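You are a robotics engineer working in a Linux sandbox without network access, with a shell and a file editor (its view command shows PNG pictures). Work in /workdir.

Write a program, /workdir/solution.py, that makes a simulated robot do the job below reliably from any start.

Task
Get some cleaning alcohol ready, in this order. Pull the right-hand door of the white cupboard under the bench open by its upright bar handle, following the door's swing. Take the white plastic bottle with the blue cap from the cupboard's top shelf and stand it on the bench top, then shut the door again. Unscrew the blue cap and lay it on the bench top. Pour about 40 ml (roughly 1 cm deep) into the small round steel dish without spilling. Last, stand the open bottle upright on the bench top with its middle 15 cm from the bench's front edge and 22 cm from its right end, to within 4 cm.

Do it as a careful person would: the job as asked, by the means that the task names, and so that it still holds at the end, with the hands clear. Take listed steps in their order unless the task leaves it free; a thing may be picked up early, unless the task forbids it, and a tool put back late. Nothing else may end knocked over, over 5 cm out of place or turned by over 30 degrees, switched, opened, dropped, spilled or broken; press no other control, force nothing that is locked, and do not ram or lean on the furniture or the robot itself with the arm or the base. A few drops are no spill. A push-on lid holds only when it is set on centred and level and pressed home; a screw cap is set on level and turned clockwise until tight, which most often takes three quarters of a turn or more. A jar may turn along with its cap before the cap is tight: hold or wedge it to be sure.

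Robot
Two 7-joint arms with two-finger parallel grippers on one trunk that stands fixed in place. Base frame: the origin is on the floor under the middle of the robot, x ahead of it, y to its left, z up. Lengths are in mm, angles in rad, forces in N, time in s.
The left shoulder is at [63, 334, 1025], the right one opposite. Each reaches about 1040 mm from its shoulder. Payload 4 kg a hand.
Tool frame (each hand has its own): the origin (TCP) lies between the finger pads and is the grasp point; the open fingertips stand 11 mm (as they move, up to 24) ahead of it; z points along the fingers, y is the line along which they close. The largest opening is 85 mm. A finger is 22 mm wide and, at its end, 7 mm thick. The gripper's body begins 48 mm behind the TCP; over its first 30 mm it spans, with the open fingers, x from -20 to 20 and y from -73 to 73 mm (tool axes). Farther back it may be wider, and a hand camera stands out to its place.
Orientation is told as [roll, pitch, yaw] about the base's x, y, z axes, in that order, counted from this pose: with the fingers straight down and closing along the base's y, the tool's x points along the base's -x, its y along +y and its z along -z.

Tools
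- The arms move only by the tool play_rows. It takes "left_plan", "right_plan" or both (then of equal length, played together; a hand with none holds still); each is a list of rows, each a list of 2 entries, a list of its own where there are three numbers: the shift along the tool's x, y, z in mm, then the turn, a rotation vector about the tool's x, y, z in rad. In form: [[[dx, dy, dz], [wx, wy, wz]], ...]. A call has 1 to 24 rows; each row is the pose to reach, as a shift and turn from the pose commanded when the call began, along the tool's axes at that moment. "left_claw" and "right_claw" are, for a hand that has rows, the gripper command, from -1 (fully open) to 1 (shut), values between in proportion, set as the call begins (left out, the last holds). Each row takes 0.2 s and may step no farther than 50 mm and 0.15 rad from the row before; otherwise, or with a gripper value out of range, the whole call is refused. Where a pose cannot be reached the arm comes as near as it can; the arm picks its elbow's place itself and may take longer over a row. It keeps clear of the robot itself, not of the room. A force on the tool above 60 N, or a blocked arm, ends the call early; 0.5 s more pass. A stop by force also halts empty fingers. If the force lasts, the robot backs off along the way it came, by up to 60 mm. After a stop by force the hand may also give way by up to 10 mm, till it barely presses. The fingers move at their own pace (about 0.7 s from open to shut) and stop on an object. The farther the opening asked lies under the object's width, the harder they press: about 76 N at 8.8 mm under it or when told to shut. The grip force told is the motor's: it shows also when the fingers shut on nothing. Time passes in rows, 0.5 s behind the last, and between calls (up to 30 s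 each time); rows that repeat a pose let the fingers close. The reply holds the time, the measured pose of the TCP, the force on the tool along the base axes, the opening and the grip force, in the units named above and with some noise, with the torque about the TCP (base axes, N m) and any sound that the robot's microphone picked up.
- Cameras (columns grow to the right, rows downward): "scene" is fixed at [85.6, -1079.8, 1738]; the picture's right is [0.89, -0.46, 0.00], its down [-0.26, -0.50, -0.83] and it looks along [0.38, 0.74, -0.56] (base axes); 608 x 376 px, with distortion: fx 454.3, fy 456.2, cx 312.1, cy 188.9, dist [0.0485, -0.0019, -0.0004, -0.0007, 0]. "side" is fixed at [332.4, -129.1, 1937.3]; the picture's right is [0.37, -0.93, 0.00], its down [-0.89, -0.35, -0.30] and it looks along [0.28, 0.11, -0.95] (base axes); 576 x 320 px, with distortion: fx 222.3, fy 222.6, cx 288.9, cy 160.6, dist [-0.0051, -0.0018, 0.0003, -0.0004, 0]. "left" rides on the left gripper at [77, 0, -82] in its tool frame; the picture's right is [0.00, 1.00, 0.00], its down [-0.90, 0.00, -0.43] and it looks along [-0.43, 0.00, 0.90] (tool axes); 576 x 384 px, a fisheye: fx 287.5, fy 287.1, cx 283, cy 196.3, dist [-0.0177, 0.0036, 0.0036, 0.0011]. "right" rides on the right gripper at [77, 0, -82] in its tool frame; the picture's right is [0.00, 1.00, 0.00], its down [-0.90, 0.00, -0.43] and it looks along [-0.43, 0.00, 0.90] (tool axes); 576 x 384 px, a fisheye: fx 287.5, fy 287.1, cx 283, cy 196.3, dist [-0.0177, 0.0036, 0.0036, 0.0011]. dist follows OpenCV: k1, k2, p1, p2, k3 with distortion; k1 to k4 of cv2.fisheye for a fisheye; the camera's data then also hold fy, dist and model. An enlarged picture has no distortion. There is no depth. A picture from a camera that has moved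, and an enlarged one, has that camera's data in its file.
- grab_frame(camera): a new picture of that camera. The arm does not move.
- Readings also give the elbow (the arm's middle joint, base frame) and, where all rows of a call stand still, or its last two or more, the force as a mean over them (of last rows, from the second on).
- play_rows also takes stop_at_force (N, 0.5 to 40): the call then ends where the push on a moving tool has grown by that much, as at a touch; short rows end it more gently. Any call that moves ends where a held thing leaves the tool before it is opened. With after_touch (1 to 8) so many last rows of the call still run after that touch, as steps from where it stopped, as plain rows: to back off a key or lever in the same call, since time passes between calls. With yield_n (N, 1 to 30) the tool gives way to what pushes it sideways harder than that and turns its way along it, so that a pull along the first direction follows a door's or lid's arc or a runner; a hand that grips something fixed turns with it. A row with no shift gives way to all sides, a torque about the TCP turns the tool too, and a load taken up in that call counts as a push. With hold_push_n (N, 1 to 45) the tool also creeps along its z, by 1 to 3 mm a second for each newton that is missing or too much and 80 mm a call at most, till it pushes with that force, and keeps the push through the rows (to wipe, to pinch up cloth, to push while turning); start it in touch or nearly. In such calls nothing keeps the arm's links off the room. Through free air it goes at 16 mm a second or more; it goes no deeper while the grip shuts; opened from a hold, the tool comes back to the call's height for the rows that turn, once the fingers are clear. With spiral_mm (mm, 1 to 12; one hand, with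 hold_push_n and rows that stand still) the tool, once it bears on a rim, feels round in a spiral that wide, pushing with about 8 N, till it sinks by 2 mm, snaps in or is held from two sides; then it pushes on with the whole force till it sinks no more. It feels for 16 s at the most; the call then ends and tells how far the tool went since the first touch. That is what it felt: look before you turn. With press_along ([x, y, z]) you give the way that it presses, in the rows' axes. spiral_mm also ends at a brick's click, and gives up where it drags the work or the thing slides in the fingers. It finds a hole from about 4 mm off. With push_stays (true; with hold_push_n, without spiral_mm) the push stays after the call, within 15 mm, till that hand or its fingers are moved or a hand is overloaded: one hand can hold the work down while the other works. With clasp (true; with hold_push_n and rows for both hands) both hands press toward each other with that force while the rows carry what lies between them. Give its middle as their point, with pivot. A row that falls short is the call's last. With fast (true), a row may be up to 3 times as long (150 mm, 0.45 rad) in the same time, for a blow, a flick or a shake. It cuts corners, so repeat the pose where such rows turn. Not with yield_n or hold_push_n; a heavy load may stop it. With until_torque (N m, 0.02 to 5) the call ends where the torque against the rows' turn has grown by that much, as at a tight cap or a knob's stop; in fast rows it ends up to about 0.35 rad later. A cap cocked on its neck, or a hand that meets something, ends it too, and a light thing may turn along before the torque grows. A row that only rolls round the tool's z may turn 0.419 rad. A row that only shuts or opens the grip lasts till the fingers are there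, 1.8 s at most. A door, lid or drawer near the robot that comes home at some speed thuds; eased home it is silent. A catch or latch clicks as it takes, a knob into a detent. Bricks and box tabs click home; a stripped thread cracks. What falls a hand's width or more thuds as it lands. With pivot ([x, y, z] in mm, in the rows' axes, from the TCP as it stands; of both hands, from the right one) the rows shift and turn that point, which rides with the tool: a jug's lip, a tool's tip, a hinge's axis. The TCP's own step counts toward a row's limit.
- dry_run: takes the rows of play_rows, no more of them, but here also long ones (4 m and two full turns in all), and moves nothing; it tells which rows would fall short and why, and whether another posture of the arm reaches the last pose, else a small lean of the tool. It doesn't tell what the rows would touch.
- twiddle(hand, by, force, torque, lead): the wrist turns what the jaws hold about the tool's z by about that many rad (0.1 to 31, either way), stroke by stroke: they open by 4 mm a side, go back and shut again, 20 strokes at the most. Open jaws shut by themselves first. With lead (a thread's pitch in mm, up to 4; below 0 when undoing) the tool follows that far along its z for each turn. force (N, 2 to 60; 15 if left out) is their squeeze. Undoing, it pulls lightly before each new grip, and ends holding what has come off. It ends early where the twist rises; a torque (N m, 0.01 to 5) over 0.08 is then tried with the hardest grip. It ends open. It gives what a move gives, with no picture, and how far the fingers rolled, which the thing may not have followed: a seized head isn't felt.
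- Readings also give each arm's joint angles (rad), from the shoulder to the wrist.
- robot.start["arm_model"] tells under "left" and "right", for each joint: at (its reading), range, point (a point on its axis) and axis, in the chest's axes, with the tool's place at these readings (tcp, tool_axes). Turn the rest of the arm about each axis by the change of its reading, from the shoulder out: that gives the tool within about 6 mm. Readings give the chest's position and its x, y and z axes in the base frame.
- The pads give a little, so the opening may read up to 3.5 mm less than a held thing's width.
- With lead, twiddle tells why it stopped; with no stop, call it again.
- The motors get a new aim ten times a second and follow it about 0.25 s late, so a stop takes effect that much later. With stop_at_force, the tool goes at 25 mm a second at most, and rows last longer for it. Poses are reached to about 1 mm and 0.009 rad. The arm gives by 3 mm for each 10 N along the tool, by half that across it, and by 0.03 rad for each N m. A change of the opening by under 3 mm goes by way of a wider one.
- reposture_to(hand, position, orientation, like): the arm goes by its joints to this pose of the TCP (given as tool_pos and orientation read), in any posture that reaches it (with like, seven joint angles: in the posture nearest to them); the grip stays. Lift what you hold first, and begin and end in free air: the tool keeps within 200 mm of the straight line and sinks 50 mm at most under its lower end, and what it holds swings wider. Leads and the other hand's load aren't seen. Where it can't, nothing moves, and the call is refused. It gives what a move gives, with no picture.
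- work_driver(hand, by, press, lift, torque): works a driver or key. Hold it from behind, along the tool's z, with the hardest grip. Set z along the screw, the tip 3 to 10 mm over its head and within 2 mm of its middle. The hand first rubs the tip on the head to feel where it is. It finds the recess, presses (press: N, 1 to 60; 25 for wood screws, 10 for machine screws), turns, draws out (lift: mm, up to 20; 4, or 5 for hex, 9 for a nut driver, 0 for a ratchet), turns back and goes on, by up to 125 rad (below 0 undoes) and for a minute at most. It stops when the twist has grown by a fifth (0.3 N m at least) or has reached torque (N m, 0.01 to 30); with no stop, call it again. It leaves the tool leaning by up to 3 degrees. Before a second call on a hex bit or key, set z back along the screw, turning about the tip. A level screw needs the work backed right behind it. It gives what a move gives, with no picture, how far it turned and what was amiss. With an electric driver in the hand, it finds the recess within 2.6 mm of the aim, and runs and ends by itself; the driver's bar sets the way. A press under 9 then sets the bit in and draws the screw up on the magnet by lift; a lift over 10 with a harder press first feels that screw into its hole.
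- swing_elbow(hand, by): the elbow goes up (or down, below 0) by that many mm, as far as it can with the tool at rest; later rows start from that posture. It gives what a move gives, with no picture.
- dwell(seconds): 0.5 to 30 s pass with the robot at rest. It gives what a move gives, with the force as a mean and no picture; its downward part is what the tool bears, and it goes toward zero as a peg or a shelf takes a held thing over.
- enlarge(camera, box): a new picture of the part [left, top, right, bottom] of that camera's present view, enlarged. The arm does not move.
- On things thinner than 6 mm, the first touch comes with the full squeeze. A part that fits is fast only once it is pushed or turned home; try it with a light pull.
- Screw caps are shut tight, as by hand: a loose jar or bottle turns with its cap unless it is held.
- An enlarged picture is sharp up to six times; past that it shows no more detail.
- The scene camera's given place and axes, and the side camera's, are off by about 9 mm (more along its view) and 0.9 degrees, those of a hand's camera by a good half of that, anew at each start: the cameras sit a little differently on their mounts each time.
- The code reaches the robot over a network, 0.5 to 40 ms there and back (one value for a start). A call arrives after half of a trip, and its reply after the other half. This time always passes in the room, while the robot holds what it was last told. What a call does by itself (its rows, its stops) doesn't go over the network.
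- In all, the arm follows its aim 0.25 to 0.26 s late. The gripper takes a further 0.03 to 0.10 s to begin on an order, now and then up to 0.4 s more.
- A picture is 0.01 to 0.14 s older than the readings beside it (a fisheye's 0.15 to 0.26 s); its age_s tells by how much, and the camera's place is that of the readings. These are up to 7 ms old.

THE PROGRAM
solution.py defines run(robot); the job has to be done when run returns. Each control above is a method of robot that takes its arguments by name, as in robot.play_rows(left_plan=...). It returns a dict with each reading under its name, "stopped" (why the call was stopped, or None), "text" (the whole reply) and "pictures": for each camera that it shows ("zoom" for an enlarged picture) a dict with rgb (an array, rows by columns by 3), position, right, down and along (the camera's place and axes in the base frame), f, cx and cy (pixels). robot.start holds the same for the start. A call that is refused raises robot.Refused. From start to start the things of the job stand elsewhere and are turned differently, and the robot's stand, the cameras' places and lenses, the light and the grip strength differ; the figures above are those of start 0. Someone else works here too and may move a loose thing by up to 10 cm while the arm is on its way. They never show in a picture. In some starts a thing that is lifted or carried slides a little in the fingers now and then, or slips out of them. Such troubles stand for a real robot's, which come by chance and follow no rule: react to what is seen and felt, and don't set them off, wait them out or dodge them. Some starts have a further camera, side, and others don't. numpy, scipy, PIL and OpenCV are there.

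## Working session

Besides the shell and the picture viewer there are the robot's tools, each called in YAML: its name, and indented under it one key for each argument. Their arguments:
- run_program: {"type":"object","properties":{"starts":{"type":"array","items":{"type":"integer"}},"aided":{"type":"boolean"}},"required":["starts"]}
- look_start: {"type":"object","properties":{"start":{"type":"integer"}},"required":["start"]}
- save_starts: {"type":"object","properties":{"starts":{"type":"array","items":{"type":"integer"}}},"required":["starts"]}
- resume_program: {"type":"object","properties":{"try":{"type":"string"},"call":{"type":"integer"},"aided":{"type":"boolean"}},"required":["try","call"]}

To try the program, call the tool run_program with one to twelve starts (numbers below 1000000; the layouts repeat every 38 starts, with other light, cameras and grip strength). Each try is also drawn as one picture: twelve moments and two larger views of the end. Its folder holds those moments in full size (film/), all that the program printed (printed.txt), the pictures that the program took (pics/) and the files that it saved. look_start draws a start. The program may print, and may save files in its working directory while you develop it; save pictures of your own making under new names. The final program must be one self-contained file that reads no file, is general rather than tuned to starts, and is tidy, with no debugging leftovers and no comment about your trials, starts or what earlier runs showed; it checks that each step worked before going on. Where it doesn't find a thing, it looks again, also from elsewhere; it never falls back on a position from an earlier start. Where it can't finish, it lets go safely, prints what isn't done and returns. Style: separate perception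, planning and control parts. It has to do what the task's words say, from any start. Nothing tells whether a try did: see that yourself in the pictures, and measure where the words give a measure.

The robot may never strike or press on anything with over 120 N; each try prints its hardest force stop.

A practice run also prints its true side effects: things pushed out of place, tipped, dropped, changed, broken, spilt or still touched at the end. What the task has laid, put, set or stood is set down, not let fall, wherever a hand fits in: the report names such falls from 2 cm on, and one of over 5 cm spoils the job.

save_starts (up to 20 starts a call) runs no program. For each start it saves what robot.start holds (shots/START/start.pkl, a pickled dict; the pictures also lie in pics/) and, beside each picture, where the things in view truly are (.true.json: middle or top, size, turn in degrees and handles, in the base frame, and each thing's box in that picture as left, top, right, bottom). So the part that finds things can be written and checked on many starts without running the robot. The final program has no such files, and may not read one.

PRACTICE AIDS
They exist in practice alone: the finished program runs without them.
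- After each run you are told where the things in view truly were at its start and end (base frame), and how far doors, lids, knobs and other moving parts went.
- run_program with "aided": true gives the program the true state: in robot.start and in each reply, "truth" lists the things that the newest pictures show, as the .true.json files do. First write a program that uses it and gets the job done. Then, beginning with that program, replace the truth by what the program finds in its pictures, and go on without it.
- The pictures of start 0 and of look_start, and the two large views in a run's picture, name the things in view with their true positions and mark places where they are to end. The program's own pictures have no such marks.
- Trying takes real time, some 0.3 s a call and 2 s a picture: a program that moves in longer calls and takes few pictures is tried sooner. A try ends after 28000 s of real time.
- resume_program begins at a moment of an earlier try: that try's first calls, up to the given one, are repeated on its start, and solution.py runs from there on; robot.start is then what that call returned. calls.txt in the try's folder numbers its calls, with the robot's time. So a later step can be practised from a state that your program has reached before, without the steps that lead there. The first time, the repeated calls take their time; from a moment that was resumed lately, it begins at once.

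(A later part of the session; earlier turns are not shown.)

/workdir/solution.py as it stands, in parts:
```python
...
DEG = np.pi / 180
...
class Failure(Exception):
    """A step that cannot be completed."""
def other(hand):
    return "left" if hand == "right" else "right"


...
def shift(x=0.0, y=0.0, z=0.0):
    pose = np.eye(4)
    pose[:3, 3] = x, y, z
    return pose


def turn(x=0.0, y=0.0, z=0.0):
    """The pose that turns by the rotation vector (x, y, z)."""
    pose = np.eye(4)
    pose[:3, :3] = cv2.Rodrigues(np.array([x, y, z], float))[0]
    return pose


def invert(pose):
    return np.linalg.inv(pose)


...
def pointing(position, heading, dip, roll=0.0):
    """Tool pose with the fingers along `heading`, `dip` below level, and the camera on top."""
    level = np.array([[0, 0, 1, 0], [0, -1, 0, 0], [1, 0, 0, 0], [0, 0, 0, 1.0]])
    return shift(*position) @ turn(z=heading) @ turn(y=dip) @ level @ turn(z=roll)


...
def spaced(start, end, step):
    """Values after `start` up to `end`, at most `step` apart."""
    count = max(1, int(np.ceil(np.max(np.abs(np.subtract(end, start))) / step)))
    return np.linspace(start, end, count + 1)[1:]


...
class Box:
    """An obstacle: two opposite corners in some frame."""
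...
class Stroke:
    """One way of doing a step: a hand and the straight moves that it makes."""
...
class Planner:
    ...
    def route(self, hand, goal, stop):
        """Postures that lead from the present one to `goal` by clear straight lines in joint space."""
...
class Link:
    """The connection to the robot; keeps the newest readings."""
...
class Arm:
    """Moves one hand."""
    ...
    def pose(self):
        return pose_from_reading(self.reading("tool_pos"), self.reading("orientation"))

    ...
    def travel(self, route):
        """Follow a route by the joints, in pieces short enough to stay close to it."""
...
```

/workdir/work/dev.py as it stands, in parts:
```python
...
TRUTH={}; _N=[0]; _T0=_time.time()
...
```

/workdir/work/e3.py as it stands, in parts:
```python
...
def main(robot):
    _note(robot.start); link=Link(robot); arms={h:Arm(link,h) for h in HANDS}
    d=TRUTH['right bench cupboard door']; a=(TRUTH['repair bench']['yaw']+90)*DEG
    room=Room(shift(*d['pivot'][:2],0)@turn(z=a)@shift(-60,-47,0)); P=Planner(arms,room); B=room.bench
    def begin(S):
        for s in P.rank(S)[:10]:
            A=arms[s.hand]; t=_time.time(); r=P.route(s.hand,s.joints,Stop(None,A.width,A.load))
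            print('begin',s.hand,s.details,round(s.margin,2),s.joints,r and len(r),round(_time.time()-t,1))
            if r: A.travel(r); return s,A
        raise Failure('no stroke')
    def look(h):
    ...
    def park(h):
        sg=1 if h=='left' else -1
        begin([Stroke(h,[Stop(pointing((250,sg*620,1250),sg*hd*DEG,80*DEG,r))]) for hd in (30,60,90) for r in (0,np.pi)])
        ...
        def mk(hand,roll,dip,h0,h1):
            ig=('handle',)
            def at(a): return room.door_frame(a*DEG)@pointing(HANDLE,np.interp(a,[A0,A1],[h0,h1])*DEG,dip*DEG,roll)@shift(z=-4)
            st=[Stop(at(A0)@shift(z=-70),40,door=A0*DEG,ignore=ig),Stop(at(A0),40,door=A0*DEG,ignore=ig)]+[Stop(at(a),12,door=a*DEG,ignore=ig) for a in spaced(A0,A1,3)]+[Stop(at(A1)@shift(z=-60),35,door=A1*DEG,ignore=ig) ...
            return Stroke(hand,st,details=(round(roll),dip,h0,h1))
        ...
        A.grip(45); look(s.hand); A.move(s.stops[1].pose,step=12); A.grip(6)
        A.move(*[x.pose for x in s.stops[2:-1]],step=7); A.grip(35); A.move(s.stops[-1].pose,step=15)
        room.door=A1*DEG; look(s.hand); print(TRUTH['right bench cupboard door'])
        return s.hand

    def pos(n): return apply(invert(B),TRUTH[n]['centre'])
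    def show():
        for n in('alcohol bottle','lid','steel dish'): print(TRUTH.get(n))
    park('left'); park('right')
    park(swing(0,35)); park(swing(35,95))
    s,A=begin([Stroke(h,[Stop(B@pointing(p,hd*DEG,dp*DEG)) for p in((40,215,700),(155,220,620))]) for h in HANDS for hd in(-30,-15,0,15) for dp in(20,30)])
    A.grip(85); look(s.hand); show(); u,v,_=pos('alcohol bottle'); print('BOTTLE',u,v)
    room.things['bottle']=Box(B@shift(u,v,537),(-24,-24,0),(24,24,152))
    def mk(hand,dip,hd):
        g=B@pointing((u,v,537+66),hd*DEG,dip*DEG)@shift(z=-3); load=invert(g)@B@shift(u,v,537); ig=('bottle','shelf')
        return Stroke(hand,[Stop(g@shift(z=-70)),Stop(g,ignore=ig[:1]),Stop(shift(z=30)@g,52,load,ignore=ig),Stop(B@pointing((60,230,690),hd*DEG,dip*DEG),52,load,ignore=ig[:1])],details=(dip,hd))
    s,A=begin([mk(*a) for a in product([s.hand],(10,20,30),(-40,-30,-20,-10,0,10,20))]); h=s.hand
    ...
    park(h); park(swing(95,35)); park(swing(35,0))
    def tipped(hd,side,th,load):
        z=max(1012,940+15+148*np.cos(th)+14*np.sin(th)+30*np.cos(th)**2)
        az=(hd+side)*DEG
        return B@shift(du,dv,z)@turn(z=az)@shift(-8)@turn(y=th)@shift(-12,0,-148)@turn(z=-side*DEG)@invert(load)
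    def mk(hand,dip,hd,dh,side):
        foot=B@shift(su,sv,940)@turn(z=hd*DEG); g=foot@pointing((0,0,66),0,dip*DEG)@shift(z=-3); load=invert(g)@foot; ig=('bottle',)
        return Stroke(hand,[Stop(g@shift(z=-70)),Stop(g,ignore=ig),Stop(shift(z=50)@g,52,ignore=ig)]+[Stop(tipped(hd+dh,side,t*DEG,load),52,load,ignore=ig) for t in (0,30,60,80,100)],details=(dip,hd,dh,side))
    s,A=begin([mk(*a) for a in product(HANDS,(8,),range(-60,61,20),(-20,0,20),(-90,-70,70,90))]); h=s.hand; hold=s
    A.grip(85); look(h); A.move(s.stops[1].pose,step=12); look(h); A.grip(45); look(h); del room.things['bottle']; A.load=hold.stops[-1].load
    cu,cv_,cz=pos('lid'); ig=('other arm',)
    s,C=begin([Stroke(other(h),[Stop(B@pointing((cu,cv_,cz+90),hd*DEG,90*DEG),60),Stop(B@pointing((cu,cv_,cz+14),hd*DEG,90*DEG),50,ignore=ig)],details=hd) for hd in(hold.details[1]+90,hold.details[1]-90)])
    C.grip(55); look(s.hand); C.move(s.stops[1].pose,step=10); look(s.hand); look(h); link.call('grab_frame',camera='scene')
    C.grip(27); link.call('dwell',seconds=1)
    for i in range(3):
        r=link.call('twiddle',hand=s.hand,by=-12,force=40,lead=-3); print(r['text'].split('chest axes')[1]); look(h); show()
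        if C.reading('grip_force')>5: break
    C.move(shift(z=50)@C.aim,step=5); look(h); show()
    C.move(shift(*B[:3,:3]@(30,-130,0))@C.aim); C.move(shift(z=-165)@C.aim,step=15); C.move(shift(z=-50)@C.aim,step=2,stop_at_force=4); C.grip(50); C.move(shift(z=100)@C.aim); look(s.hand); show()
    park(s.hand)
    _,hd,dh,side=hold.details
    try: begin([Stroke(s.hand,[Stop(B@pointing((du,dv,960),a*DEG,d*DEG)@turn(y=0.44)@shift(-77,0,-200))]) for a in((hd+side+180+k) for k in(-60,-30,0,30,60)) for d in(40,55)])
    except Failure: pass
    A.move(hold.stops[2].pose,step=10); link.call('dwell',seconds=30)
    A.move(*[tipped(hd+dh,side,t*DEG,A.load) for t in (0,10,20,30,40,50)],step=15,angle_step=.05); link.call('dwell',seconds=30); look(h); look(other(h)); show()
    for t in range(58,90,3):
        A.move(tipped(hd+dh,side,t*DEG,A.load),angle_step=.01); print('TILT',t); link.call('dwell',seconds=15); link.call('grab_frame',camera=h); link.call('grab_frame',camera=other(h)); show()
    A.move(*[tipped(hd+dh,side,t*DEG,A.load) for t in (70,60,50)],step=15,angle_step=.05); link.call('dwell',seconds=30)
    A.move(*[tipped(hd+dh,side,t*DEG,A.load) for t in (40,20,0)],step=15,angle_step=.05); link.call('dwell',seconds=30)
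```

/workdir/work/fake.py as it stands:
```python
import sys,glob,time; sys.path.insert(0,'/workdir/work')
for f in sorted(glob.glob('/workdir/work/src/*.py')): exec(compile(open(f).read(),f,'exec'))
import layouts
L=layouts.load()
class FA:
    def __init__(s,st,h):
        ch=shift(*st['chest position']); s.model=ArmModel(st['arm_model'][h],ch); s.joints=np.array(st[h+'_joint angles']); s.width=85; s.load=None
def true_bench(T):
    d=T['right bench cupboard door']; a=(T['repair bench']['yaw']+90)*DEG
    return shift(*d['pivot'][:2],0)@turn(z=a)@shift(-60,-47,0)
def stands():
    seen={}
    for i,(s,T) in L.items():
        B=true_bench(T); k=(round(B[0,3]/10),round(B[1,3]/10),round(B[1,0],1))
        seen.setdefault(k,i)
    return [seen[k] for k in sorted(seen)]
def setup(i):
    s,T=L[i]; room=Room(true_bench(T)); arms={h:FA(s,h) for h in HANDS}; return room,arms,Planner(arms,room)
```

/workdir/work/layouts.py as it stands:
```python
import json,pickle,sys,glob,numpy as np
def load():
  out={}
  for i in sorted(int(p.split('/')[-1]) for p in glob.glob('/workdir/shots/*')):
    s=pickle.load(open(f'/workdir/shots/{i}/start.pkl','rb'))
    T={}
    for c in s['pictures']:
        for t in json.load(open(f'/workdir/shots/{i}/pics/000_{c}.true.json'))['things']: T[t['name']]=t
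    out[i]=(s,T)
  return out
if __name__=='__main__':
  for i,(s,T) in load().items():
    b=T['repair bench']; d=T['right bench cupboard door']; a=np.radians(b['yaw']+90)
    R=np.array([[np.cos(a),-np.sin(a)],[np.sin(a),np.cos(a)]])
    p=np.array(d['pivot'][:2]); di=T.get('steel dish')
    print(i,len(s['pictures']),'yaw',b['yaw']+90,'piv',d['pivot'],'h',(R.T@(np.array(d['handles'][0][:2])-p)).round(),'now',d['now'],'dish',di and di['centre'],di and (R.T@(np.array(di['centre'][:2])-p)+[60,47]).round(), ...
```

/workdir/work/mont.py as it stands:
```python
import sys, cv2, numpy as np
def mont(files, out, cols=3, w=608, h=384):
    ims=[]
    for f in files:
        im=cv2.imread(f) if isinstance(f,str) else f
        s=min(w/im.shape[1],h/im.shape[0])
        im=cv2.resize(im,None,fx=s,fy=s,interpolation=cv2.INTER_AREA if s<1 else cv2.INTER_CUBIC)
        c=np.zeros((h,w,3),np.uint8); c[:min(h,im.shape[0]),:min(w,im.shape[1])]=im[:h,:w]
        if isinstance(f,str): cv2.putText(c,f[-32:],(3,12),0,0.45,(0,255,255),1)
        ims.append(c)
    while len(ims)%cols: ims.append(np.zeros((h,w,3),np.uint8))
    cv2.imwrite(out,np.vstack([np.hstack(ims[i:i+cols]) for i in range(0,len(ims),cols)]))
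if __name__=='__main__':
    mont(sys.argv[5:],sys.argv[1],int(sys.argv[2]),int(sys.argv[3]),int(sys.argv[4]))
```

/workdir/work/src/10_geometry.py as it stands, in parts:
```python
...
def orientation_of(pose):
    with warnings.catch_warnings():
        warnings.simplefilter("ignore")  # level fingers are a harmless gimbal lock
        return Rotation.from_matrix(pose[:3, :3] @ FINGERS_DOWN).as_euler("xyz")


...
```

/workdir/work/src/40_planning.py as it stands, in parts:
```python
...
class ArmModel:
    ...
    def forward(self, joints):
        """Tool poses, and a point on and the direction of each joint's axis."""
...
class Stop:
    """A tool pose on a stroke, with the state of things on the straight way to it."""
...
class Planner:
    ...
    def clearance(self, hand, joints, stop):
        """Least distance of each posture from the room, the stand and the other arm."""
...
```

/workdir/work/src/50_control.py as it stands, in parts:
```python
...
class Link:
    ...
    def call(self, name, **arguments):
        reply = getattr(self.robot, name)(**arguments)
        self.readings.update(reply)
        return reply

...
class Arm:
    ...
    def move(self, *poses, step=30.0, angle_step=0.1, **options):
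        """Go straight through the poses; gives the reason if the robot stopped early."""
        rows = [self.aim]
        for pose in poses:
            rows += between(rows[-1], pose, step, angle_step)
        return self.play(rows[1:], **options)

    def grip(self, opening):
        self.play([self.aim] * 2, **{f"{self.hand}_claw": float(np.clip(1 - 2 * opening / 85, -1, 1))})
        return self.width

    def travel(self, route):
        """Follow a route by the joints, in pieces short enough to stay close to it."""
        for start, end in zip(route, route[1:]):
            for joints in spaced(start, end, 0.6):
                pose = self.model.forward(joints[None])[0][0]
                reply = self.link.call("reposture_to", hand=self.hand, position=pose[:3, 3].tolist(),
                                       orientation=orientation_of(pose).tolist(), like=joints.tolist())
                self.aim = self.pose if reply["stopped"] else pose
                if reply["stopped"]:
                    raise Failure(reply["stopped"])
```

run_program:
  starts: [0,5,12]
  aided: true

```text
start 0: the program ran to its end; ended at 239 s after 135 calls; force stops 0; side effects: solvent bottle is still touched; picture: runs/006_start0/film.png
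truly, at the start (base frame, mm): right bench cupboard door middle [719.0, -224.0, 529.0], turned to 0.0 degrees (shut 0.0, open 108.0); repair bench top [920.0, 310.0, 940.0], turned -90.0 degrees; steel dish middle [748.0, 129.0, 956.0], turned -169.0 degrees
truly, at the end (base frame, mm): right bench cupboard door middle [719.0, -224.0, 529.0], turned to 0.0 degrees (shut 0.0, open 108.0); alcohol bottle middle [729.0, -120.0, 1014.0], turned -64.0 degrees; repair bench top [920.0, 310.0, 940.0], turned -90.0 degrees; steel dish middle [748.0, 129.0, 956.0], turned -169.0 degrees; lid middle [729.0, -120.0, 1083.0], turned -64.0 degrees; board brush middle [944.0, -152.0, 948.0], turned -86.0 degrees; brass tip cleaner middle [980.0, -45.0, 957.0], turned -90.0 degrees; propeller middle [949.0, -292.0, 942.0], turned -90.0 degrees; propeller middle [952.0, -367.0, 942.0], turned -65.0 degrees; propeller middle [1026.0, -290.0, 942.0], turned -40.0 degrees; hot air pencil middle [1088.0, 35.0, 993.0], turned 0.0 degrees; propeller middle [1028.0, -363.0, 942.0], turned -15.0 degrees; hot air pencil stand middle [1101.0, 35.0, 979.0], turned -90.0 degrees; soldering iron middle [1091.0, 105.0, 992.0], turned 0.0 degrees; hot air pencil cord middle [1078.0, 85.0, 958.0]; sponge middle [1098.0, -330.0, 954.0]
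truly, parts that move: right bench cupboard door turns from 0 (shut) to 108 (open) degrees: 0 at the start, 0 to 94.7 on the way, 0 at the end; left bench cupboard door turns from 0 (shut) to 108 (open) degrees: 0 at the start, 0 to 0 on the way, 0 at the end
y_rows {'left_claw': -0.06} L [727.1, -120.5, 1007.8] F[0.3, 1.3, -0.9] T[-0.03, -0.01, -0.02] w51.2/40.1 q[1.31, 1.35, 1.14, 0.86, 0.41, 0.87, -1.67] 
   #134 t=239.3 [203] dwell {'seconds': 0.5}  left_mean force: [0.37, 0.49, 0.24] | right_mean force: [-0.28, -0.07, 0.1]
   #135 t=239.3 [204] grab_frame {'camera': 'left'}  
Traceback (most recent call last):
  File "solution.py", line 474, in run
    try: main(robot)
         ~~~~^^^^^^^
  File "solution.py", line 538, in main
    s,C=begin([Stroke(other(h),[Stop(B@pointing((cu,cv_,cz+90),hd*DEG,90*DEG),60),Stop(B@pointing((cu,cv_,cz+14),hd*DEG,90*DEG),50,ignore=ig)],details=hd) for hd in(hold.details[1]+90,hold.details[1]-90)])
        ~~~~~^^^^^^^^^^^^^^^^^^^^^^^^^^^^^^^^^^^^^^^^^^^^^^^^^^^^^^^^^^^^^^^^^^^^^^^^^^^^^^^^^^^^^^^^^^^^^^^^^^^^^^^^^^^^^^^^^^^^^^^^^^^^^^^^^^^^^^^^^^^^^^^^^^^^^^^^^^^^^^^^^^^^^^^^^^^^^^^^^^^^^^^^^^^^^^^^
  File "solution.py", line 487, in begin
    raise Failure('no stroke')
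<run_path>.Failure: no stroke

start 5: the program ran to its end; ended at 29 s after 13 calls; force stops 0; side effects: none; picture: runs/006_start5/film.png
truly, at the start (base frame, mm): right bench cupboard door middle [669.0, -125.0, 529.0], turned to 0.0 degrees (shut 0.0, open 108.0); repair bench top [870.0, 410.0, 940.0], turned -90.0 degrees; steel dish middle [743.0, 133.0, 956.0], turned 2.0 degrees
truly, at the end (base frame, mm): right bench cupboard door middle [669.0, -125.0, 529.0], turned to 0.0 degrees (shut 0.0, open 108.0); repair bench top [870.0, 410.0, 940.0], turned -90.0 degrees; steel dish middle [743.0, 133.0, 956.0], turned 2.0 degrees
truly, parts that move: right bench cupboard door turns from 0 (shut) to 108 (open) degrees: 0 at the start, 0 to 0 on the way, 0 at the end
mk(hand,r,d,h0,h0+dh) for hand,r,d,h0,dh in product(HANDS,(0,np.pi),(10,30,50,60),(-30,-15,0,15,30,45),(0,-25))])
        ~~~~~^^^^^^^^^^^^^^^^^^^^^^^^^^^^^^^^^^^^^^^^^^^^^^^^^^^^^^^^^^^^^^^^^^^^^^^^^^^^^^^^^^^^^^^^^^^^^^^^^^^^^^^^^^^^^^^^^^^
  File "solution.py", line 486, in begin
    if r: A.travel(r); return s,A
          ~~~~~~~~^^^
  File "solution.py", line 441, in travel
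    reply = self.link.call("reposture_to", hand=self.hand, position=pose[:3, 3].tolist(),
                           orientation=orientation_of(pose).tolist(), like=joints.tolist())
  File "solution.py", line 458, in call
    try: r=_call(self,name,**a)
           ~~~~~^^^^^^^^^^^^^^^
  File "solution.py", line 378, in call
    reply = getattr(self.robot, name)(**arguments)
           ~~~~~~~~~~~~^^
Refused: it found no way there; nothing moved

start 12: the program ran to its end; ended at 279 s after 151 calls; force stops 0; side effects: solvent bottle is still touched; picture: runs/006_start12/film.png
truly, at the start (base frame, mm): right bench cupboard door middle [619.0, -175.0, 529.0], turned to 0.0 degrees (shut 0.0, open 108.0); repair bench top [820.0, 360.0, 940.0], turned -90.0 degrees; steel dish middle [704.0, 51.0, 956.0], turned -68.0 degrees
truly, at the end (base frame, mm): right bench cupboard door middle [619.0, -175.0, 529.0], turned to 0.1 degrees (shut 0.0, open 108.0); alcohol bottle middle [630.0, -98.0, 1014.0], turned 120.0 degrees; repair bench top [820.0, 360.0, 940.0], turned -90.0 degrees; steel dish middle [704.0, 51.0, 956.0], turned -68.0 degrees; lid middle [630.0, -98.0, 1084.0], turned 120.0 degrees; board brush middle [844.0, -102.0, 948.0], turned -86.0 degrees; propeller middle [849.0, -242.0, 942.0], turned -90.0 degrees; brass tip cleaner middle [880.0, 5.0, 957.0], turned -90.0 degrees; propeller middle [852.0, -317.0, 942.0], turned -65.0 degrees; propeller middle [926.0, -240.0, 942.0], turned -40.0 degrees; propeller middle [928.0, -313.0, 942.0], turned -15.0 degrees; hot air pencil middle [988.0, 85.0, 993.0], turned 0.0 degrees; sponge middle [998.0, -280.0, 954.0]; hot air pencil stand middle [1001.0, 85.0, 979.0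], turned -90.0 degrees; hot air pencil cord middle [978.0, 134.0, 958.0]; soldering iron middle [991.0, 155.0, 992.0], turned 0.0 degrees
truly, parts that move: right bench cupboard door turns from 0 (shut) to 108 (open) degrees: 0 at the start, 0 to 94.9 on the way, 0.1 at the end; left bench cupboard door turns from 0 (shut) to 108 (open) degrees: 0 at the start, 0 to 0 on the way, 0 at the end
rows {'left_claw': -0.06} L [627.3, -99.2, 1007.4] F[0.3, -0.9, 0.1] T[0.04, 0.01, 0.01] w50.6/59.6 q[-1.57, -1.58, -1.42, 1.21, -0.41, 0.77, -1.22] 
   #150 t=278.6 [233] dwell {'seconds': 0.5}  left_mean force: [-0.04, -0.05, -0.06] | right_mean force: [0.14, 0.1, -0.13]
   #151 t=278.6 [234] grab_frame {'camera': 'left'}  
Traceback (most recent call last):
  File "solution.py", line 474, in run
    try: main(robot)
         ~~~~^^^^^^^
  File "solution.py", line 538, in main
    s,C=begin([Stroke(other(h),[Stop(B@pointing((cu,cv_,cz+90),hd*DEG,90*DEG),60),Stop(B@pointing((cu,cv_,cz+14),hd*DEG,90*DEG),50,ignore=ig)],details=hd) for hd in(hold.details[1]+90,hold.details[1]-90)])
        ~~~~~^^^^^^^^^^^^^^^^^^^^^^^^^^^^^^^^^^^^^^^^^^^^^^^^^^^^^^^^^^^^^^^^^^^^^^^^^^^^^^^^^^^^^^^^^^^^^^^^^^^^^^^^^^^^^^^^^^^^^^^^^^^^^^^^^^^^^^^^^^^^^^^^^^^^^^^^^^^^^^^^^^^^^^^^^^^^^^^^^^^^^^^^^^^^^^^^
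  File "solution.py", line 487, in begin
    raise Failure('no stroke')
<run_path>.Failure: no stroke
```

```bash
cd /workdir/runs; grep -B2 REFUSED 006_start5/printed.txt | cut -c1-220; for d in 006_start0 006_start12; do grep -E "BOTTLE|stopped|heard|'alcohol|'lid" $d/printed.txt | cut -c1-420; done; grep -A12 BOTTLE 006_start0/printed.txt | cut -c1-200; ls 006_start0/pics/*.png | tr '\n' ' ' | sed 's#006_start0/pics/##g'
```

```text
   #11 t=26.6 [18] reposture_to L [229.6, 684.1, 1128.7] F[-0.3, 0.7, -0.3] T[0.01, 0.02, 0.01] w85.3/0.0 q[-0.22, 0.38, 0.62, 1.45, 0.5, 1.63, 0.08] dq0.01 
   #12 t=28.6 [20] reposture_to L [247.1, 744.7, 1076.9] F[0.2, 0.7, 0.0] T[-0.02, 0.04, 0.0] w85.3/0.0 q[-0.16, 0.78, 0.54, 1.67, 0.97, 1.52, 0.23] dq0.00 
   #REFUSED reposture_to it found no way there; nothing moved [-0.1   1.18  0.47  1.89  1.44  1.4   0.38] [327. 781. 971.]
{'name': 'alcohol bottle', 'centre': [805.0, -177.0, 611.0], 'size': [52.0, 52.0, 148.0], 'yaw': -83.0, 'tilt': 0, 'foot_top_z': [537.0, 685.0]}
{'name': 'lid', 'centre': [805.0, -177.0, 681.0], 'size': [30.0, 30.0, 16.0], 'yaw': -84.0, 'tilt': 0, 'foot_top_z': [673.0, 689.0]}
BOTTLE 155.0 243.0
{'name': 'alcohol bottle', 'centre': [713.0, -189.0, 697.0], 'size': [52.0, 52.0, 148.0], 'yaw': -84.0, 'tilt': 0, 'foot_top_z': [623.0, 771.0]}
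{'name': 'lid', 'centre': [713.0, -189.0, 767.0], 'size': [30.0, 30.0, 16.0], 'yaw': -84.0, 'tilt': 0, 'foot_top_z': [759.0, 775.0]}
   #76 t=135.2 [118] play_rows {'stop_at_force': 4} R [727.1, -120.0, 1007.8] F[-1.1, -0.1, 0.6] T[-0.07, 0.02, 0.0] w50.4/32.2 q[0.54, 0.54, 0.31, 1.85, 0.24, -0.28, -0.37] stopped in row 11 (right hand): the force on the tool changed by as much as was asked; the commanded pose now lies on the row's line, as far along as the tool got
{'name': 'alcohol bottle', 'centre': [730.0, -119.0, 1014.0], 'size': [52.0, 52.0, 148.0], 'yaw': -64.0, 'tilt': 0, 'foot_top_z': [940.0, 1088.0]}
{'name': 'lid', 'centre': [730.0, -119.0, 1083.0], 'size': [30.0, 30.0, 16.0], 'yaw': -64.0, 'tilt': 0, 'foot_top_z': [1075.0, 1091.0]}
   #113 t=205.3 [173] play_rows L [668.0, -122.4, 784.3] F[-2.0, 0.8, 1.5] T[0.03, 0.03, -0.27] w11.8/45.0 q[0.87, 1.27, -0.24, 1.08, 1.56, 1.11, 0.94] heard: click
{'name': 'alcohol bottle', 'centre': [809.0, -115.0, 611.0], 'size': [52.0, 52.0, 148.0], 'yaw': 90.0, 'tilt': 0, 'foot_top_z': [537.0, 685.0]}
{'name': 'lid', 'centre': [809.0, -115.0, 681.0], 'size': [30.0, 30.0, 16.0], 'yaw': 90.0, 'tilt': 0, 'foot_top_z': [673.0, 689.0]}
BOTTLE 259.0 256.0
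{'name': 'alcohol bottle', 'centre': [611.0, -141.0, 697.0], 'size': [52.0, 52.0, 148.0], 'yaw': 90.0, 'tilt': 0, 'foot_top_z': [623.0, 771.0]}
{'name': 'lid', 'centre': [611.0, -141.0, 766.0], 'size': [30.0, 30.0, 16.0], 'yaw': 90.0, 'tilt': 0, 'foot_top_z': [758.0, 774.0]}
   #83 t=156.8 [132] play_rows {'stop_at_force': 4} L [628.1, -99.6, 1007.6] F[1.0, 0.0, 0.6] T[0.01, -0.09, 0.0] w51.7/47.0 q[1.36, 1.14, 1.03, 0.88, 0.14, 1.18, -1.44] stopped in row 11 (left hand): the force on the tool changed by as much as was asked; the commanded pose now lies on the row's line, as far along as the tool got
{'name': 'alcohol bottle', 'centre': [630.0, -98.0, 1014.0], 'size': [52.0, 52.0, 148.0], 'yaw': 120.0, 'tilt': 0, 'foot_top_z': [940.0, 1088.0]}
{'name': 'lid', 'centre': [630.0, -98.0, 1083.0], 'size': [30.0, 30.0, 16.0], 'yaw': 120.0, 'tilt': 0, 'foot_top_z': [1075.0, 1091.0]}
   #123 t=231.3 [192] play_rows L [567.9, -70.1, 783.5] F[-0.3, 1.7, 0.2] T[0.26, 0.16, -0.16] w11.5/66.0 q[0.48, 1.07, -0.4, 2.04, -0.34, -1.06, -2.73] heard: click
BOTTLE 155.0 243.0
begin right (30, 0) 1.0 [ 0.82  1.52  0.68  1.7  -0.23 -0.75 -0.8 ] 2 0.0
   #56 t=106.0 [82] reposture_to R [741.3, -177.0, 639.3] F[-0.4, 0.0, 0.2] T[0.04, 0.01, 0.0] w85.2/0.2 q[0.8, 1.51, 0.65, 1.69, -0.26, -0.75, -0.75] dq0.05 
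   #57 t=107.0 [83] dwell {'seconds': 0.5}  left_mean force: [0.15, -0.16, -0.12] | right_mean force: [-0.06, -0.29, 0.2]
   #58 t=107.0 [84] grab_frame {'camera': 'right'}  
   #59 t=108.7 [86] play_rows R [802.0, -178.7, 604.2] F[0.5, 1.0, 0.8] T[0.01, 0.02, 0.03] w85.2/0.1 q[0.71, 1.6, 0.66, 1.43, -0.27, -0.62, -0.71] 
   #60 t=109.7 [86] dwell {'seconds': 0.5}  left_mean force: [0.2, 0.24, -0.07] | right_mean force: [-0.23, -0.12, -0.02]
   #61 t=109.7 [87] grab_frame {'camera': 'right'}  
   #62 t=111.5 [89] play_rows {'right_claw': -0.08} R [801.9, -177.8, 605.0] F[-0.8, 0.0, 2.9] T[-0.07, 0.02, -0.02] w51.1/36.8 q[0.71, 1.6, 0.66, 1.43, -0.27, -0.62, -0.71] 
   #63 t=112.9 [91] play_rows R [803.0, -177.4, 633.2] F[0.5, -0.4, -1.7] T[0.02, -0.03, -0.04] w51.1/36.5 q[0.71, 1.53, 0.66, 1.48, -0.23, -0.61, -0.72] 
   #64 t=113.9 [92] dwell {'seconds': 0.5}  left_mean force: [0.11, 0.24, 0.05] | right_mean force: [-0.13, 0.28, -1.64]
   #65 t=113.9 [93] grab_frame {'camera': 'right'}  
   #66 t=115.6 [95] play_rows R [709.7, -188.6, 690.8] F[-0.6, 0.0, -1.4] T[-0.03, 0.02, 0.0] w51.1/36.2 q[0.82, 1.38, 0.65, 1.89, -0.19, -0.84, -0.75] 
000_left.png 000_right.png 000_scene.png 000_side.png 022_left.png 031_left.png 048_right.png 059_right.png 071_right.png 075_right.png 078_right.png 083_right.png 094_right.png 101_right.png 113_right.png 123_right.png 136_left.png 145_left.png 159_left.png 162_left.png 166_left.png 
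```

```bash
cd /workdir && cat > work/e4.py <<'E'
def run(robot):
    print(list(robot.start))
    import pickle
    link=Link(robot)
    if 'arm_model' not in link.readings: link.readings['arm_model']=ARM_MODEL
    A=Arm(link,'left'); q0=A.joints; q1=np.array([-0.1,1.18,0.47,1.89,1.44,1.4,0.38])
    for f in (1,1.02,1.1,.9,.75,.5,.75,.9,1,1.2,1.5):
        print(f)
        try: A.travel([q0+(q1-q0)*f]*2)
        except robot.Refused: pass
E
python3 -c "
import pickle; print('ARM_MODEL=',pickle.load(open('shots/0/start.pkl','rb'))['arm_model'])" > work/am.py
cat work/src/*.py work/dev.py work/am.py work/e4.py > solution.py
```

```text
(no output)
```

resume_program:
  try: "006_start5"
  call: 12

```text
start 5: the program ran to its end; ended at 29 s after 11 calls; force stops 0; side effects: none; picture: runs/007_start5/film.png
truly, at the start (base frame, mm): right bench cupboard door middle [669.0, -125.0, 529.0], turned to 0.0 degrees (shut 0.0, open 108.0); repair bench top [870.0, 410.0, 940.0], turned -90.0 degrees; steel dish middle [743.0, 133.0, 956.0], turned 2.0 degrees
truly, at the end (base frame, mm): right bench cupboard door middle [669.0, -125.0, 529.0], turned to 0.0 degrees (shut 0.0, open 108.0); repair bench top [870.0, 410.0, 940.0], turned -90.0 degrees; steel dish middle [743.0, 133.0, 956.0], turned 2.0 degrees
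truly, parts that move: right bench cupboard door turns from 0 (shut) to 108 (open) degrees: 0 at the start, 0 to 0 on the way, 0 at the end
['stopped', 'text', 't', 'left_tool_pos', 'left_orientation', 'left_contact_force', 'left_ft_torque', 'left_width', 'left_grip_force', 'left_joint angles', 'left_elbow', 'right_tool_pos', 'right_orientation', 'right_contact_force', 'right_ft_torque', 'right_width', 'right_grip_force', 'right_joint angles', 'right_elbow', 'chest position', 'chest axes', 'pictures', 'arm_model']
1
   #REFUSED reposture_to it found no way there; nothing moved [-0.1   1.18  0.47  1.89  1.44  1.4   0.38] [328. 781. 971.]
1.02
   #REFUSED reposture_to it found no way there; nothing moved [-0.1   1.19  0.47  1.89  1.45  1.4   0.38] [329. 781. 968.]
1.1
   #REFUSED reposture_to it found no way there; nothing moved [-0.09  1.22  0.46  1.91  1.49  1.39  0.4 ] [335. 782. 954.]
0.9
   #REFUSED reposture_to it found no way there; nothing moved [-0.11  1.14  0.48  1.87  1.39  1.41  0.36] [320. 780. 987.]
0.75
   #REFUSED reposture_to it found no way there; nothing moved [-0.12  1.08  0.49  1.83  1.32  1.43  0.34] [ 307.  777. 1008.]
0.5
   #REFUSED reposture_to it found no way there; nothing moved [-0.13  0.98  0.5   1.78  1.2   1.46  0.3 ] [ 285.  769. 1038.]
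0.75
   #REFUSED reposture_to it found no way there; nothing moved [-0.12  1.08  0.49  1.83  1.32  1.43  0.34] [ 307.  777. 1008.]
0.9
   #REFUSED reposture_to it found no way there; nothing moved [-0.11  1.14  0.48  1.87  1.39  1.41  0.36] [320. 780. 987.]
1
   #REFUSED reposture_to it found no way there; nothing moved [-0.1   1.18  0.47  1.89  1.44  1.4   0.38] [328. 781. 971.]
1.2
   #REFUSED reposture_to it found no way there; nothing moved [-0.09  1.26  0.46  1.93  1.53  1.38  0.41] [341. 782. 936.]
1.5
   #REFUSED reposture_to it found no way there; nothing moved [-0.07  1.38  0.44  2.    1.68  1.34  0.45] [353. 777. 875.]
```

```bash
cd /workdir && cat > /tmp/t.py <<'E'
exec(open('/workdir/work/fake.py').read())
np.set_printoptions(suppress=True)
room,arms,P=setup(5)
for q in ([-0.22, 0.38, 0.62, 1.45, 0.5, 1.63, 0.08],[-0.16,0.78,0.54,1.67,0.97,1.52,0.23],[-0.13,0.98,0.5,1.78,1.2,1.46,0.3],[-0.1,1.18,0.47,1.89,1.44,1.4,0.38],[-0.07,1.38,0.44,2.,1.68,1.34,0.45]):
    q=np.array([q]); t,p,a=arms['left'].model.forward(q); print(p[0,[3,5,6]].round().tolist(),t[0,:3,3].round(),P.clearance('left',q,Stop(None)), orientation_of(t[0]))
E
python3 /tmp/t.py; python3 work/mont.py work/m.png 1 608 376 $(ls runs/007_start5/film/* | tail -1)
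```

```text
[[214.0, 371.0, 1414.0], [423.0, 598.0, 1354.0], [318.0, 646.0, 1232.0]] [ 229.  687. 1129.] [244.84270953] [-0.71361154 -0.28614339 -2.31583067]
[[353.0, 384.0, 1322.0], [498.0, 564.0, 1108.0], [363.0, 662.0, 1091.0]] [ 248.  745. 1077.] [121.02672845] [-1.39318045 -0.9565906  -2.34224782]
[[407.0, 382.0, 1257.0], [486.0, 535.0, 993.0], [378.0, 661.0, 1016.0]] [ 286.  767. 1035.] [50.08964406] [-2.08966681 -1.2939727  -1.92941578]
[[448.0, 375.0, 1182.0], [446.0, 505.0, 896.0], [382.0, 654.0, 937.0]] [328. 781. 971.] [78.79987975] [ 2.42902167 -1.24440107 -0.42801411]
[[472.0, 365.0, 1102.0], [385.0, 475.0, 821.0], [368.0, 639.0, 851.0]] [353. 778. 877.] [107.34729895] [ 1.84967719 -0.85300903 -0.10809242]
```

View /workdir/work/m.png

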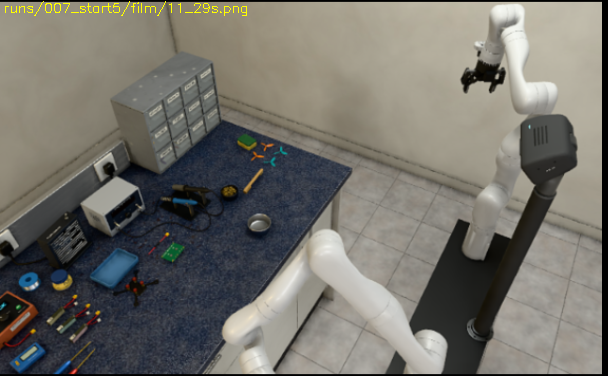

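```bash
cd /workdir && cat > work/e4.py <<'E'
def run(robot):
    link=Link(robot); A=Arm(link,'left'); q0=A.joints; rng=np.random.default_rng(1)
    Link.call=_call
    for k in range(22):
        q=q0+rng.normal(0,.25,7)*[.5,.3,1,1,1.5,1,1]; q[1]=min(q[1],q0[1]); t,p,_=A.model.forward(q[None]); t=t[0]
        try:
            A.travel([q]*2); res='ok %.2f'%np.abs(A.joints-q).max()
            A.travel([q0]*2)
        except robot.Refused: res='NO'
        print(res,'up %.2f'%t[2,2],t[:3,3].round(),orientation_of(t),'%.2f'%q[5])
E
cat work/src/*.py work/dev.py work/e4.py > solution.py
```

```text
(no output)
```

resume_program:
  try: "006_start5"
  call: 12

```text
start 5: the program ran to its end; ended at 107 s after 44 calls; force stops 0; side effects: none; picture: runs/008_start5/film.png
truly, at the start (base frame, mm): right bench cupboard door middle [669.0, -125.0, 529.0], turned to 0.0 degrees (shut 0.0, open 108.0); repair bench top [870.0, 410.0, 940.0], turned -90.0 degrees; steel dish middle [743.0, 133.0, 956.0], turned 2.0 degrees
truly, at the end (base frame, mm): right bench cupboard door middle [669.0, -125.0, 529.0], turned to 0.0 degrees (shut 0.0, open 108.0); repair bench top [870.0, 410.0, 940.0], turned -90.0 degrees; steel dish middle [743.0, 133.0, 956.0], turned 2.0 degrees
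truly, parts that move: right bench cupboard door turns from 0 (shut) to 108 (open) degrees: 0 at the start, 0 to 0 on the way, 0 at the end; top bench drawer unit drawer slides from 0 (shut) to 475 (open) mm: 0 at the start, 0 to 0 on the way, 0 at the end
ok 0.01 up 0.21 [ 353.  790. 1258.] [-1.81 -0.49 -2.27] 1.63
ok 0.01 up -0.03 [ 313.  797. 1106.] [-1.52 -0.91 -2.52] 1.34
ok 0.00 up -0.38 [ 240.  723. 1007.] [-0.98 -0.82 -2.48] 1.46
ok 0.02 up -0.71 [ 422.  788. 1091.] [-0.78 -0.05 -2.46] 1.48
ok 0.00 up 0.04 [ 160.  632. 1263.] [-1.62 -0.6  -1.44] 2.03
ok 0.02 up -0.52 [445. 654. 933.] [-0.81 -0.72  2.95] 1.22
ok 0.00 up -0.23 [ 263.  762. 1064.] [-1.12 -1.03 -2.7 ] 1.40
ok 0.01 up -0.05 [ 226.  604. 1044.] [-1.49 -0.99 -2.16] 1.74
ok 0.00 up -0.24 [ 388.  666. 1029.] [-1.23 -0.76 -2.74] 1.59
ok 0.01 up -0.25 [ 312.  846. 1007.] [-1.04 -1.05 -3.07] 1.11
ok 0.01 up 0.09 [ 280.  652. 1096.] [-1.78 -1.11 -2.17] 1.75
ok 0.01 up -0.36 [210. 789. 954.] [-1.05 -0.76 -2.69] 1.11
ok 0.01 up 0.01 [ 339.  708. 1098.] [-1.62 -1.25 -2.4 ] 1.64
ok 0.01 up -0.47 [177. 477. 913.] [-0.35 -1.04 -2.59] 1.49
ok 0.01 up 0.02 [ 135.  679. 1062.] [-2.16 -1.54 -1.31] 1.69
ok 0.01 up -0.31 [221. 625. 949.] [-0.22 -1.25  2.58] 1.35
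ok 0.01 up -0.21 [ 202.  672. 1043.] [-1.28 -0.73 -2.08] 1.64
ok 0.28 up -0.06 [ 421.  622. 1223.] [-1.5  -0.33 -2.31] 2.16
ok 0.02 up -0.26 [ 252.  721. 1036.] [-1.16 -0.85 -2.35] 1.66
ok 0.01 up -0.48 [318. 637. 965.] [-0.91 -0.66 -2.57] 1.52
ok 0.01 up -0.04 [ 232.  821. 1097.] [-1.5  -0.9  -2.33] 1.42
ok 0.00 up -0.48 [284. 630. 900.] [-0.74 -0.85 -2.98] 1.26
```

```bash
cd /workdir && cat > work/e4.py <<'E'
def run(robot):
    link=Link(robot); A=Arm(link,'left'); q0=A.joints; rng=np.random.default_rng(1)
    Link.call=_call
    q0[0]-=1.2; A.travel([q0]*2)
    q1=np.array([-0.1-1.2,1.18,0.47,1.89,1.44,1.4,0.38])
    def tr(q):
        t,p,_=A.model.forward(q[None]); t=t[0]; z0=A.pose[2,3]
        try:
            A.travel([q]*2); res='ok %.2f'%np.abs(A.joints-q).max()
        except robot.Refused: res='NO'
        print(res,'up %.2f'%t[2,2],z0,t[:3,3].round(),p[0,5].round())
    for f in (.2,.3,.4,.5,.75,1,0): tr(q0+(q1-q0)*f)
    q0[0]+=1.2; tr(q0); q1[0]+=1.2
    for f in (.2,.3,.4,.5,.75,1,0): tr(q0+(q1-q0)*f)
    q1[5]=0.3; q0[5]=.5
    for f in (0,.2,.3,.4,.5,.75,1,0): tr(q0+(q1-q0)*f)
E
cat work/src/*.py work/dev.py work/e4.py > solution.py
```

```text
(no output)
```

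resume_program:
  try: "006_start5"
  call: 12

```text
start 5: the program ran to its end; ended at 63 s after 24 calls; force stops 0; side effects: none; picture: runs/009_start5/film.png
truly, at the start (base frame, mm): right bench cupboard door middle [669.0, -125.0, 529.0], turned to 0.0 degrees (shut 0.0, open 108.0); repair bench top [870.0, 410.0, 940.0], turned -90.0 degrees; steel dish middle [743.0, 133.0, 956.0], turned 2.0 degrees
truly, at the end (base frame, mm): right bench cupboard door middle [669.0, -125.0, 529.0], turned to 0.0 degrees (shut 0.0, open 108.0); repair bench top [870.0, 410.0, 940.0], turned -90.0 degrees; steel dish middle [743.0, 133.0, 956.0], turned 2.0 degrees; hex driver middle [893.0, 817.0, 947.0], turned -88.0 degrees; top bench drawer unit drawer middle [866.0, 645.0, 810.0], slid to 0.0 (shut 0.0, open 475.0); hex driver middle [927.0, 809.0, 947.0], turned -93.0 degrees
truly, parts that move: right bench cupboard door turns from 0 (shut) to 108 (open) degrees: 0 at the start, 0 to 0 on the way, 0 at the end; top bench drawer unit drawer slides from 0 (shut) to 475 (open) mm: 0 at the start, 0 to 0 on the way, 0 at the end; second bench drawer unit drawer slides from 0 (shut) to 475 (open) mm: 0 at the start, 0 to 0 on the way, 0 at the end
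ok 0.00 up 0.01 1076.9 [-264.  671. 1064.] [   9.  818. 1061.]
ok 0.02 up 0.06 1063.7 [-265.  680. 1056.] [  14.  814. 1038.]
ok 0.01 up 0.10 1056.3 [-267.  690. 1048.] [  18.  808. 1016.]
ok 0.01 up 0.14 1047.5 [-267.  699. 1038.] [ 22. 801. 994.]
ok 0.02 up 0.21 1037.9 [-267.  722. 1008.] [ 30. 780. 943.]
ok 0.02 up 0.24 1008.6 [-263.  743.  971.] [ 37. 753. 896.]
ok 0.01 up -0.10 970.5 [-258.  655. 1077.] [  -0.  823. 1108.]
ok 0.00 up -0.10 1076.9 [ 247.  745. 1077.] [ 498.  565. 1108.]
ok 0.00 up 0.01 1076.8 [ 261.  755. 1064.] [ 496.  554. 1061.]
ok 0.00 up 0.06 1063.9 [ 269.  760. 1056.] [ 494.  549. 1038.]
ok 0.01 up 0.10 1056.0 [ 277.  765. 1048.] [ 490.  543. 1016.]
ok 0.00 up 0.14 1047.9 [ 285.  769. 1038.] [485. 537. 994.]
ok 0.01 up 0.21 1038.1 [ 307.  777. 1008.] [469. 521. 943.]
ok 0.01 up 0.24 1008.2 [328. 781. 971.] [446. 505. 896.]
ok 0.01 up -0.10 971.1 [ 247.  745. 1077.] [ 498.  565. 1108.]
ok 0.02 up -0.62 1077.3 [496. 807. 916.] [ 498.  565. 1108.]
ok 0.00 up -0.64 916.2 [491. 793. 864.] [ 496.  554. 1061.]
ok 0.01 up -0.65 864.4 [486. 785. 838.] [ 494.  549. 1038.]
ok 0.01 up -0.66 838.5 [480. 776. 812.] [ 490.  543. 1016.]
ok 0.02 up -0.67 811.9 [472. 766. 787.] [485. 537. 994.]
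ok 0.02 up -0.71 786.1 [445. 739. 724.] [469. 521. 943.]
ok 0.04 up -0.74 723.5 [407. 709. 666.] [446. 505. 896.]
ok 0.01 up -0.62 666.0 [496. 807. 916.] [ 498.  565. 1108.]
```

```bash
cd /workdir && python3 - <<'E'
s=open('work/src/50_control.py').read()
s=s[:s.index("    def travel(")]+'''    def travel(self, route, piece=0.7):
        """Follow a route by the joints, in pieces short enough to stay close to it."""
        for start, end in zip(route, route[1:]):
            for joints in spaced(start, end, piece):
                pose = self.model.forward(joints[None])[0][0]
                try:
                    stopped = self.link.call("reposture_to", hand=self.hand, position=pose[:3, 3].tolist(),
                                             orientation=orientation_of(pose).tolist(), like=joints.tolist())["stopped"]
                except self.link.robot.Refused as refusal:
                    if piece < 0.05:
                        raise Failure(f"the {self.hand} arm cannot go on: {refusal}") from refusal
                    self.travel([self.joints, joints], piece / 2.5)
                    continue
                self.aim = self.pose if stopped else pose
                if stopped:
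                    raise Failure(stopped)


'''
open('work/src/50_control.py','w').write(s)
s=open('work/e3.py').read()
a=s.index("    park('left'); park('right')"); b=s.index("    def tipped"); c=s.index("    def mk(hand,dip,hd,dh,side)"); d=s.index("    C.grip(55)")
head=s[:a].replace("    d=TRUTH['right","    for c in('scene','side','left'): link.call('grab_frame',camera=c)\n    d=TRUTH['right")
mid='''    h='left'; A=arms[h]; du,dv,_=pos('steel dish'); su,sv,_=pos('alcohol bottle'); room.things['dish']=Box(B@shift(du,dv,940),(-40,-40,0),(40,40,32))
    hd=np.arctan2(A.pose[1,2],A.pose[0,2])/DEG; foot=B@shift(su,sv,940)@turn(z=hd*DEG); A.load=invert(A.pose)@foot; g0=A.pose; print(hd)
    az=25*DEG; f2=B@shift(su,sv,953)@turn(z=az)@turn(y=-12*DEG)@turn(z=hd*DEG-az)
    A.move(shift(z=15)@g0,f2@invert(A.load),step=5,angle_step=.04); ig=('other arm',)
    s,C=begin([Stroke(other(h),[Stop(f2@pointing((0,0,144+55),x*DEG,90*DEG),60,ignore=ig),Stop(f2@pointing((0,0,144+16),x*DEG,90*DEG),50,ignore=ig)],details=x) for x in(90,-90)])
'''
tail=s[d:]
tail=tail.replace("C.move(shift(z=50)@C.aim,step=5)","C.move(C.aim@shift(z=-40),step=5)")
tail=tail.replace("(30,-130,0)","(10,-150,0)").replace("shift(z=-165)","shift(z=-160)")
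tail=tail.replace("_,hd,dh,side=hold.details","dh=0; side=-70").replace("A.move(hold.stops[2].pose,step=10)","A.move(shift(z=50)@g0,step=10,angle_step=.04)")
open('work/e5.py','w').write(head+s[b:c]+mid+tail)
E
cat work/src/*.py work/dev.py work/e5.py > solution.py
```

```text
(no output)
```

resume_program:
  try: "006_start12"
  call: 151
  aided: true

```text
start 12: the program ran to its end; ended at 702 s after 92 calls; force stops 0; side effects: solvent bottle is still touched; picture: runs/010_start12/film.png
truly, at the start (base frame, mm): right bench cupboard door middle [619.0, -175.0, 529.0], turned to 0.0 degrees (shut 0.0, open 108.0); repair bench top [820.0, 360.0, 940.0], turned -90.0 degrees; steel dish middle [704.0, 51.0, 956.0], turned -68.0 degrees
truly, at the end (base frame, mm): right bench cupboard door middle [619.0, -175.0, 529.0], turned to 0.1 degrees (shut 0.0, open 108.0); alcohol bottle middle [689.0, 63.0, 1056.0], turned 124.0 degrees; repair bench top [820.0, 360.0, 940.0], turned -90.0 degrees; steel dish middle [704.0, 51.0, 956.0], turned -68.0 degrees; lid middle [664.0, -113.0, 948.0], turned -144.0 degrees; brass tip cleaner middle [880.0, 5.0, 957.0], turned -90.0 degrees; board brush middle [844.0, -102.0, 948.0], turned -86.0 degrees; hot air pencil middle [988.0, 85.0, 993.0], turned 0.0 degrees; soldering iron middle [991.0, 155.0, 992.0], turned 0.0 degrees; hot air pencil cord middle [978.0, 134.0, 958.0]; hot air pencil stand middle [1001.0, 85.0, 979.0], turned -90.0 degrees; soldering iron cord middle [953.0, 233.0, 959.0]; soldering iron stand middle [1001.0, 155.0, 980.0], turned -90.0 degrees; green circuit board middle [885.0, 320.0, 945.0], turned -85.0 degrees; propeller middle [849.0, -242.0, 942.0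], turned -90.0 degrees; spliced lead middle [955.0, 314.0, 943.0], turned -87.0 degrees
truly, parts that move: right bench cupboard door turns from 0 (shut) to 108 (open) degrees: 0 at the start, 0 to 94.9 on the way, 0.1 at the end; left bench cupboard door turns from 0 (shut) to 108 (open) degrees: 0 at the start, 0 to 0 on the way, 0 at the end
me {'camera': 'right'}  
{'name': 'alcohol bottle', 'centre': [650.0, 112.0, 1020.0], 'size': [52.0, 52.0, 148.0], 'yaw': 58.0, 'tilt': 88, 'foot_top_z': [990.0, 1050.0]}
{'name': 'lid', 'centre': [664.0, -113.0, 948.0], 'size': [30.0, 30.0, 16.0], 'yaw': -144.0, 'tilt': 0, 'foot_top_z': [940.0, 956.0]}
{'name': 'steel dish', 'centre': [704.0, 51.0, 956.0], 'size': [82.0, 80.0, 32.0], 'yaw': -68.0, 'tilt': 0, 'foot_top_z': [940.0, 972.0]}
   #89 t=636.6 [869] play_rows L [650.8, 107.0, 1028.4] F[-0.5, 0.2, -0.4] T[-0.02, 0.01, 0.05] w49.5/46.5 q[-1.7, -1.17, -1.73, 1.54, -0.04, 0.57, -0.38] 
   #90 t=667.1 [897] dwell {'seconds': 30}  left_mean force: [-0.02, 0.02, -0.83] | right_mean force: [-0.02, 0.04, -0.01]
   #91 t=671.3 [902] play_rows L [687.3, 62.3, 1049.4] F[0.7, 0.1, -0.2] T[-0.01, 0.03, 0.04] w49.5/45.8 q[-1.66, -1.38, -1.56, 1.62, -0.44, 0.24, -0.94] 
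   #92 t=701.8 [930] dwell {'seconds': 30}  left_mean force: [0.03, -0.02, -0.85] | right_mean force: [0.02, 0.03, -0.01]
```

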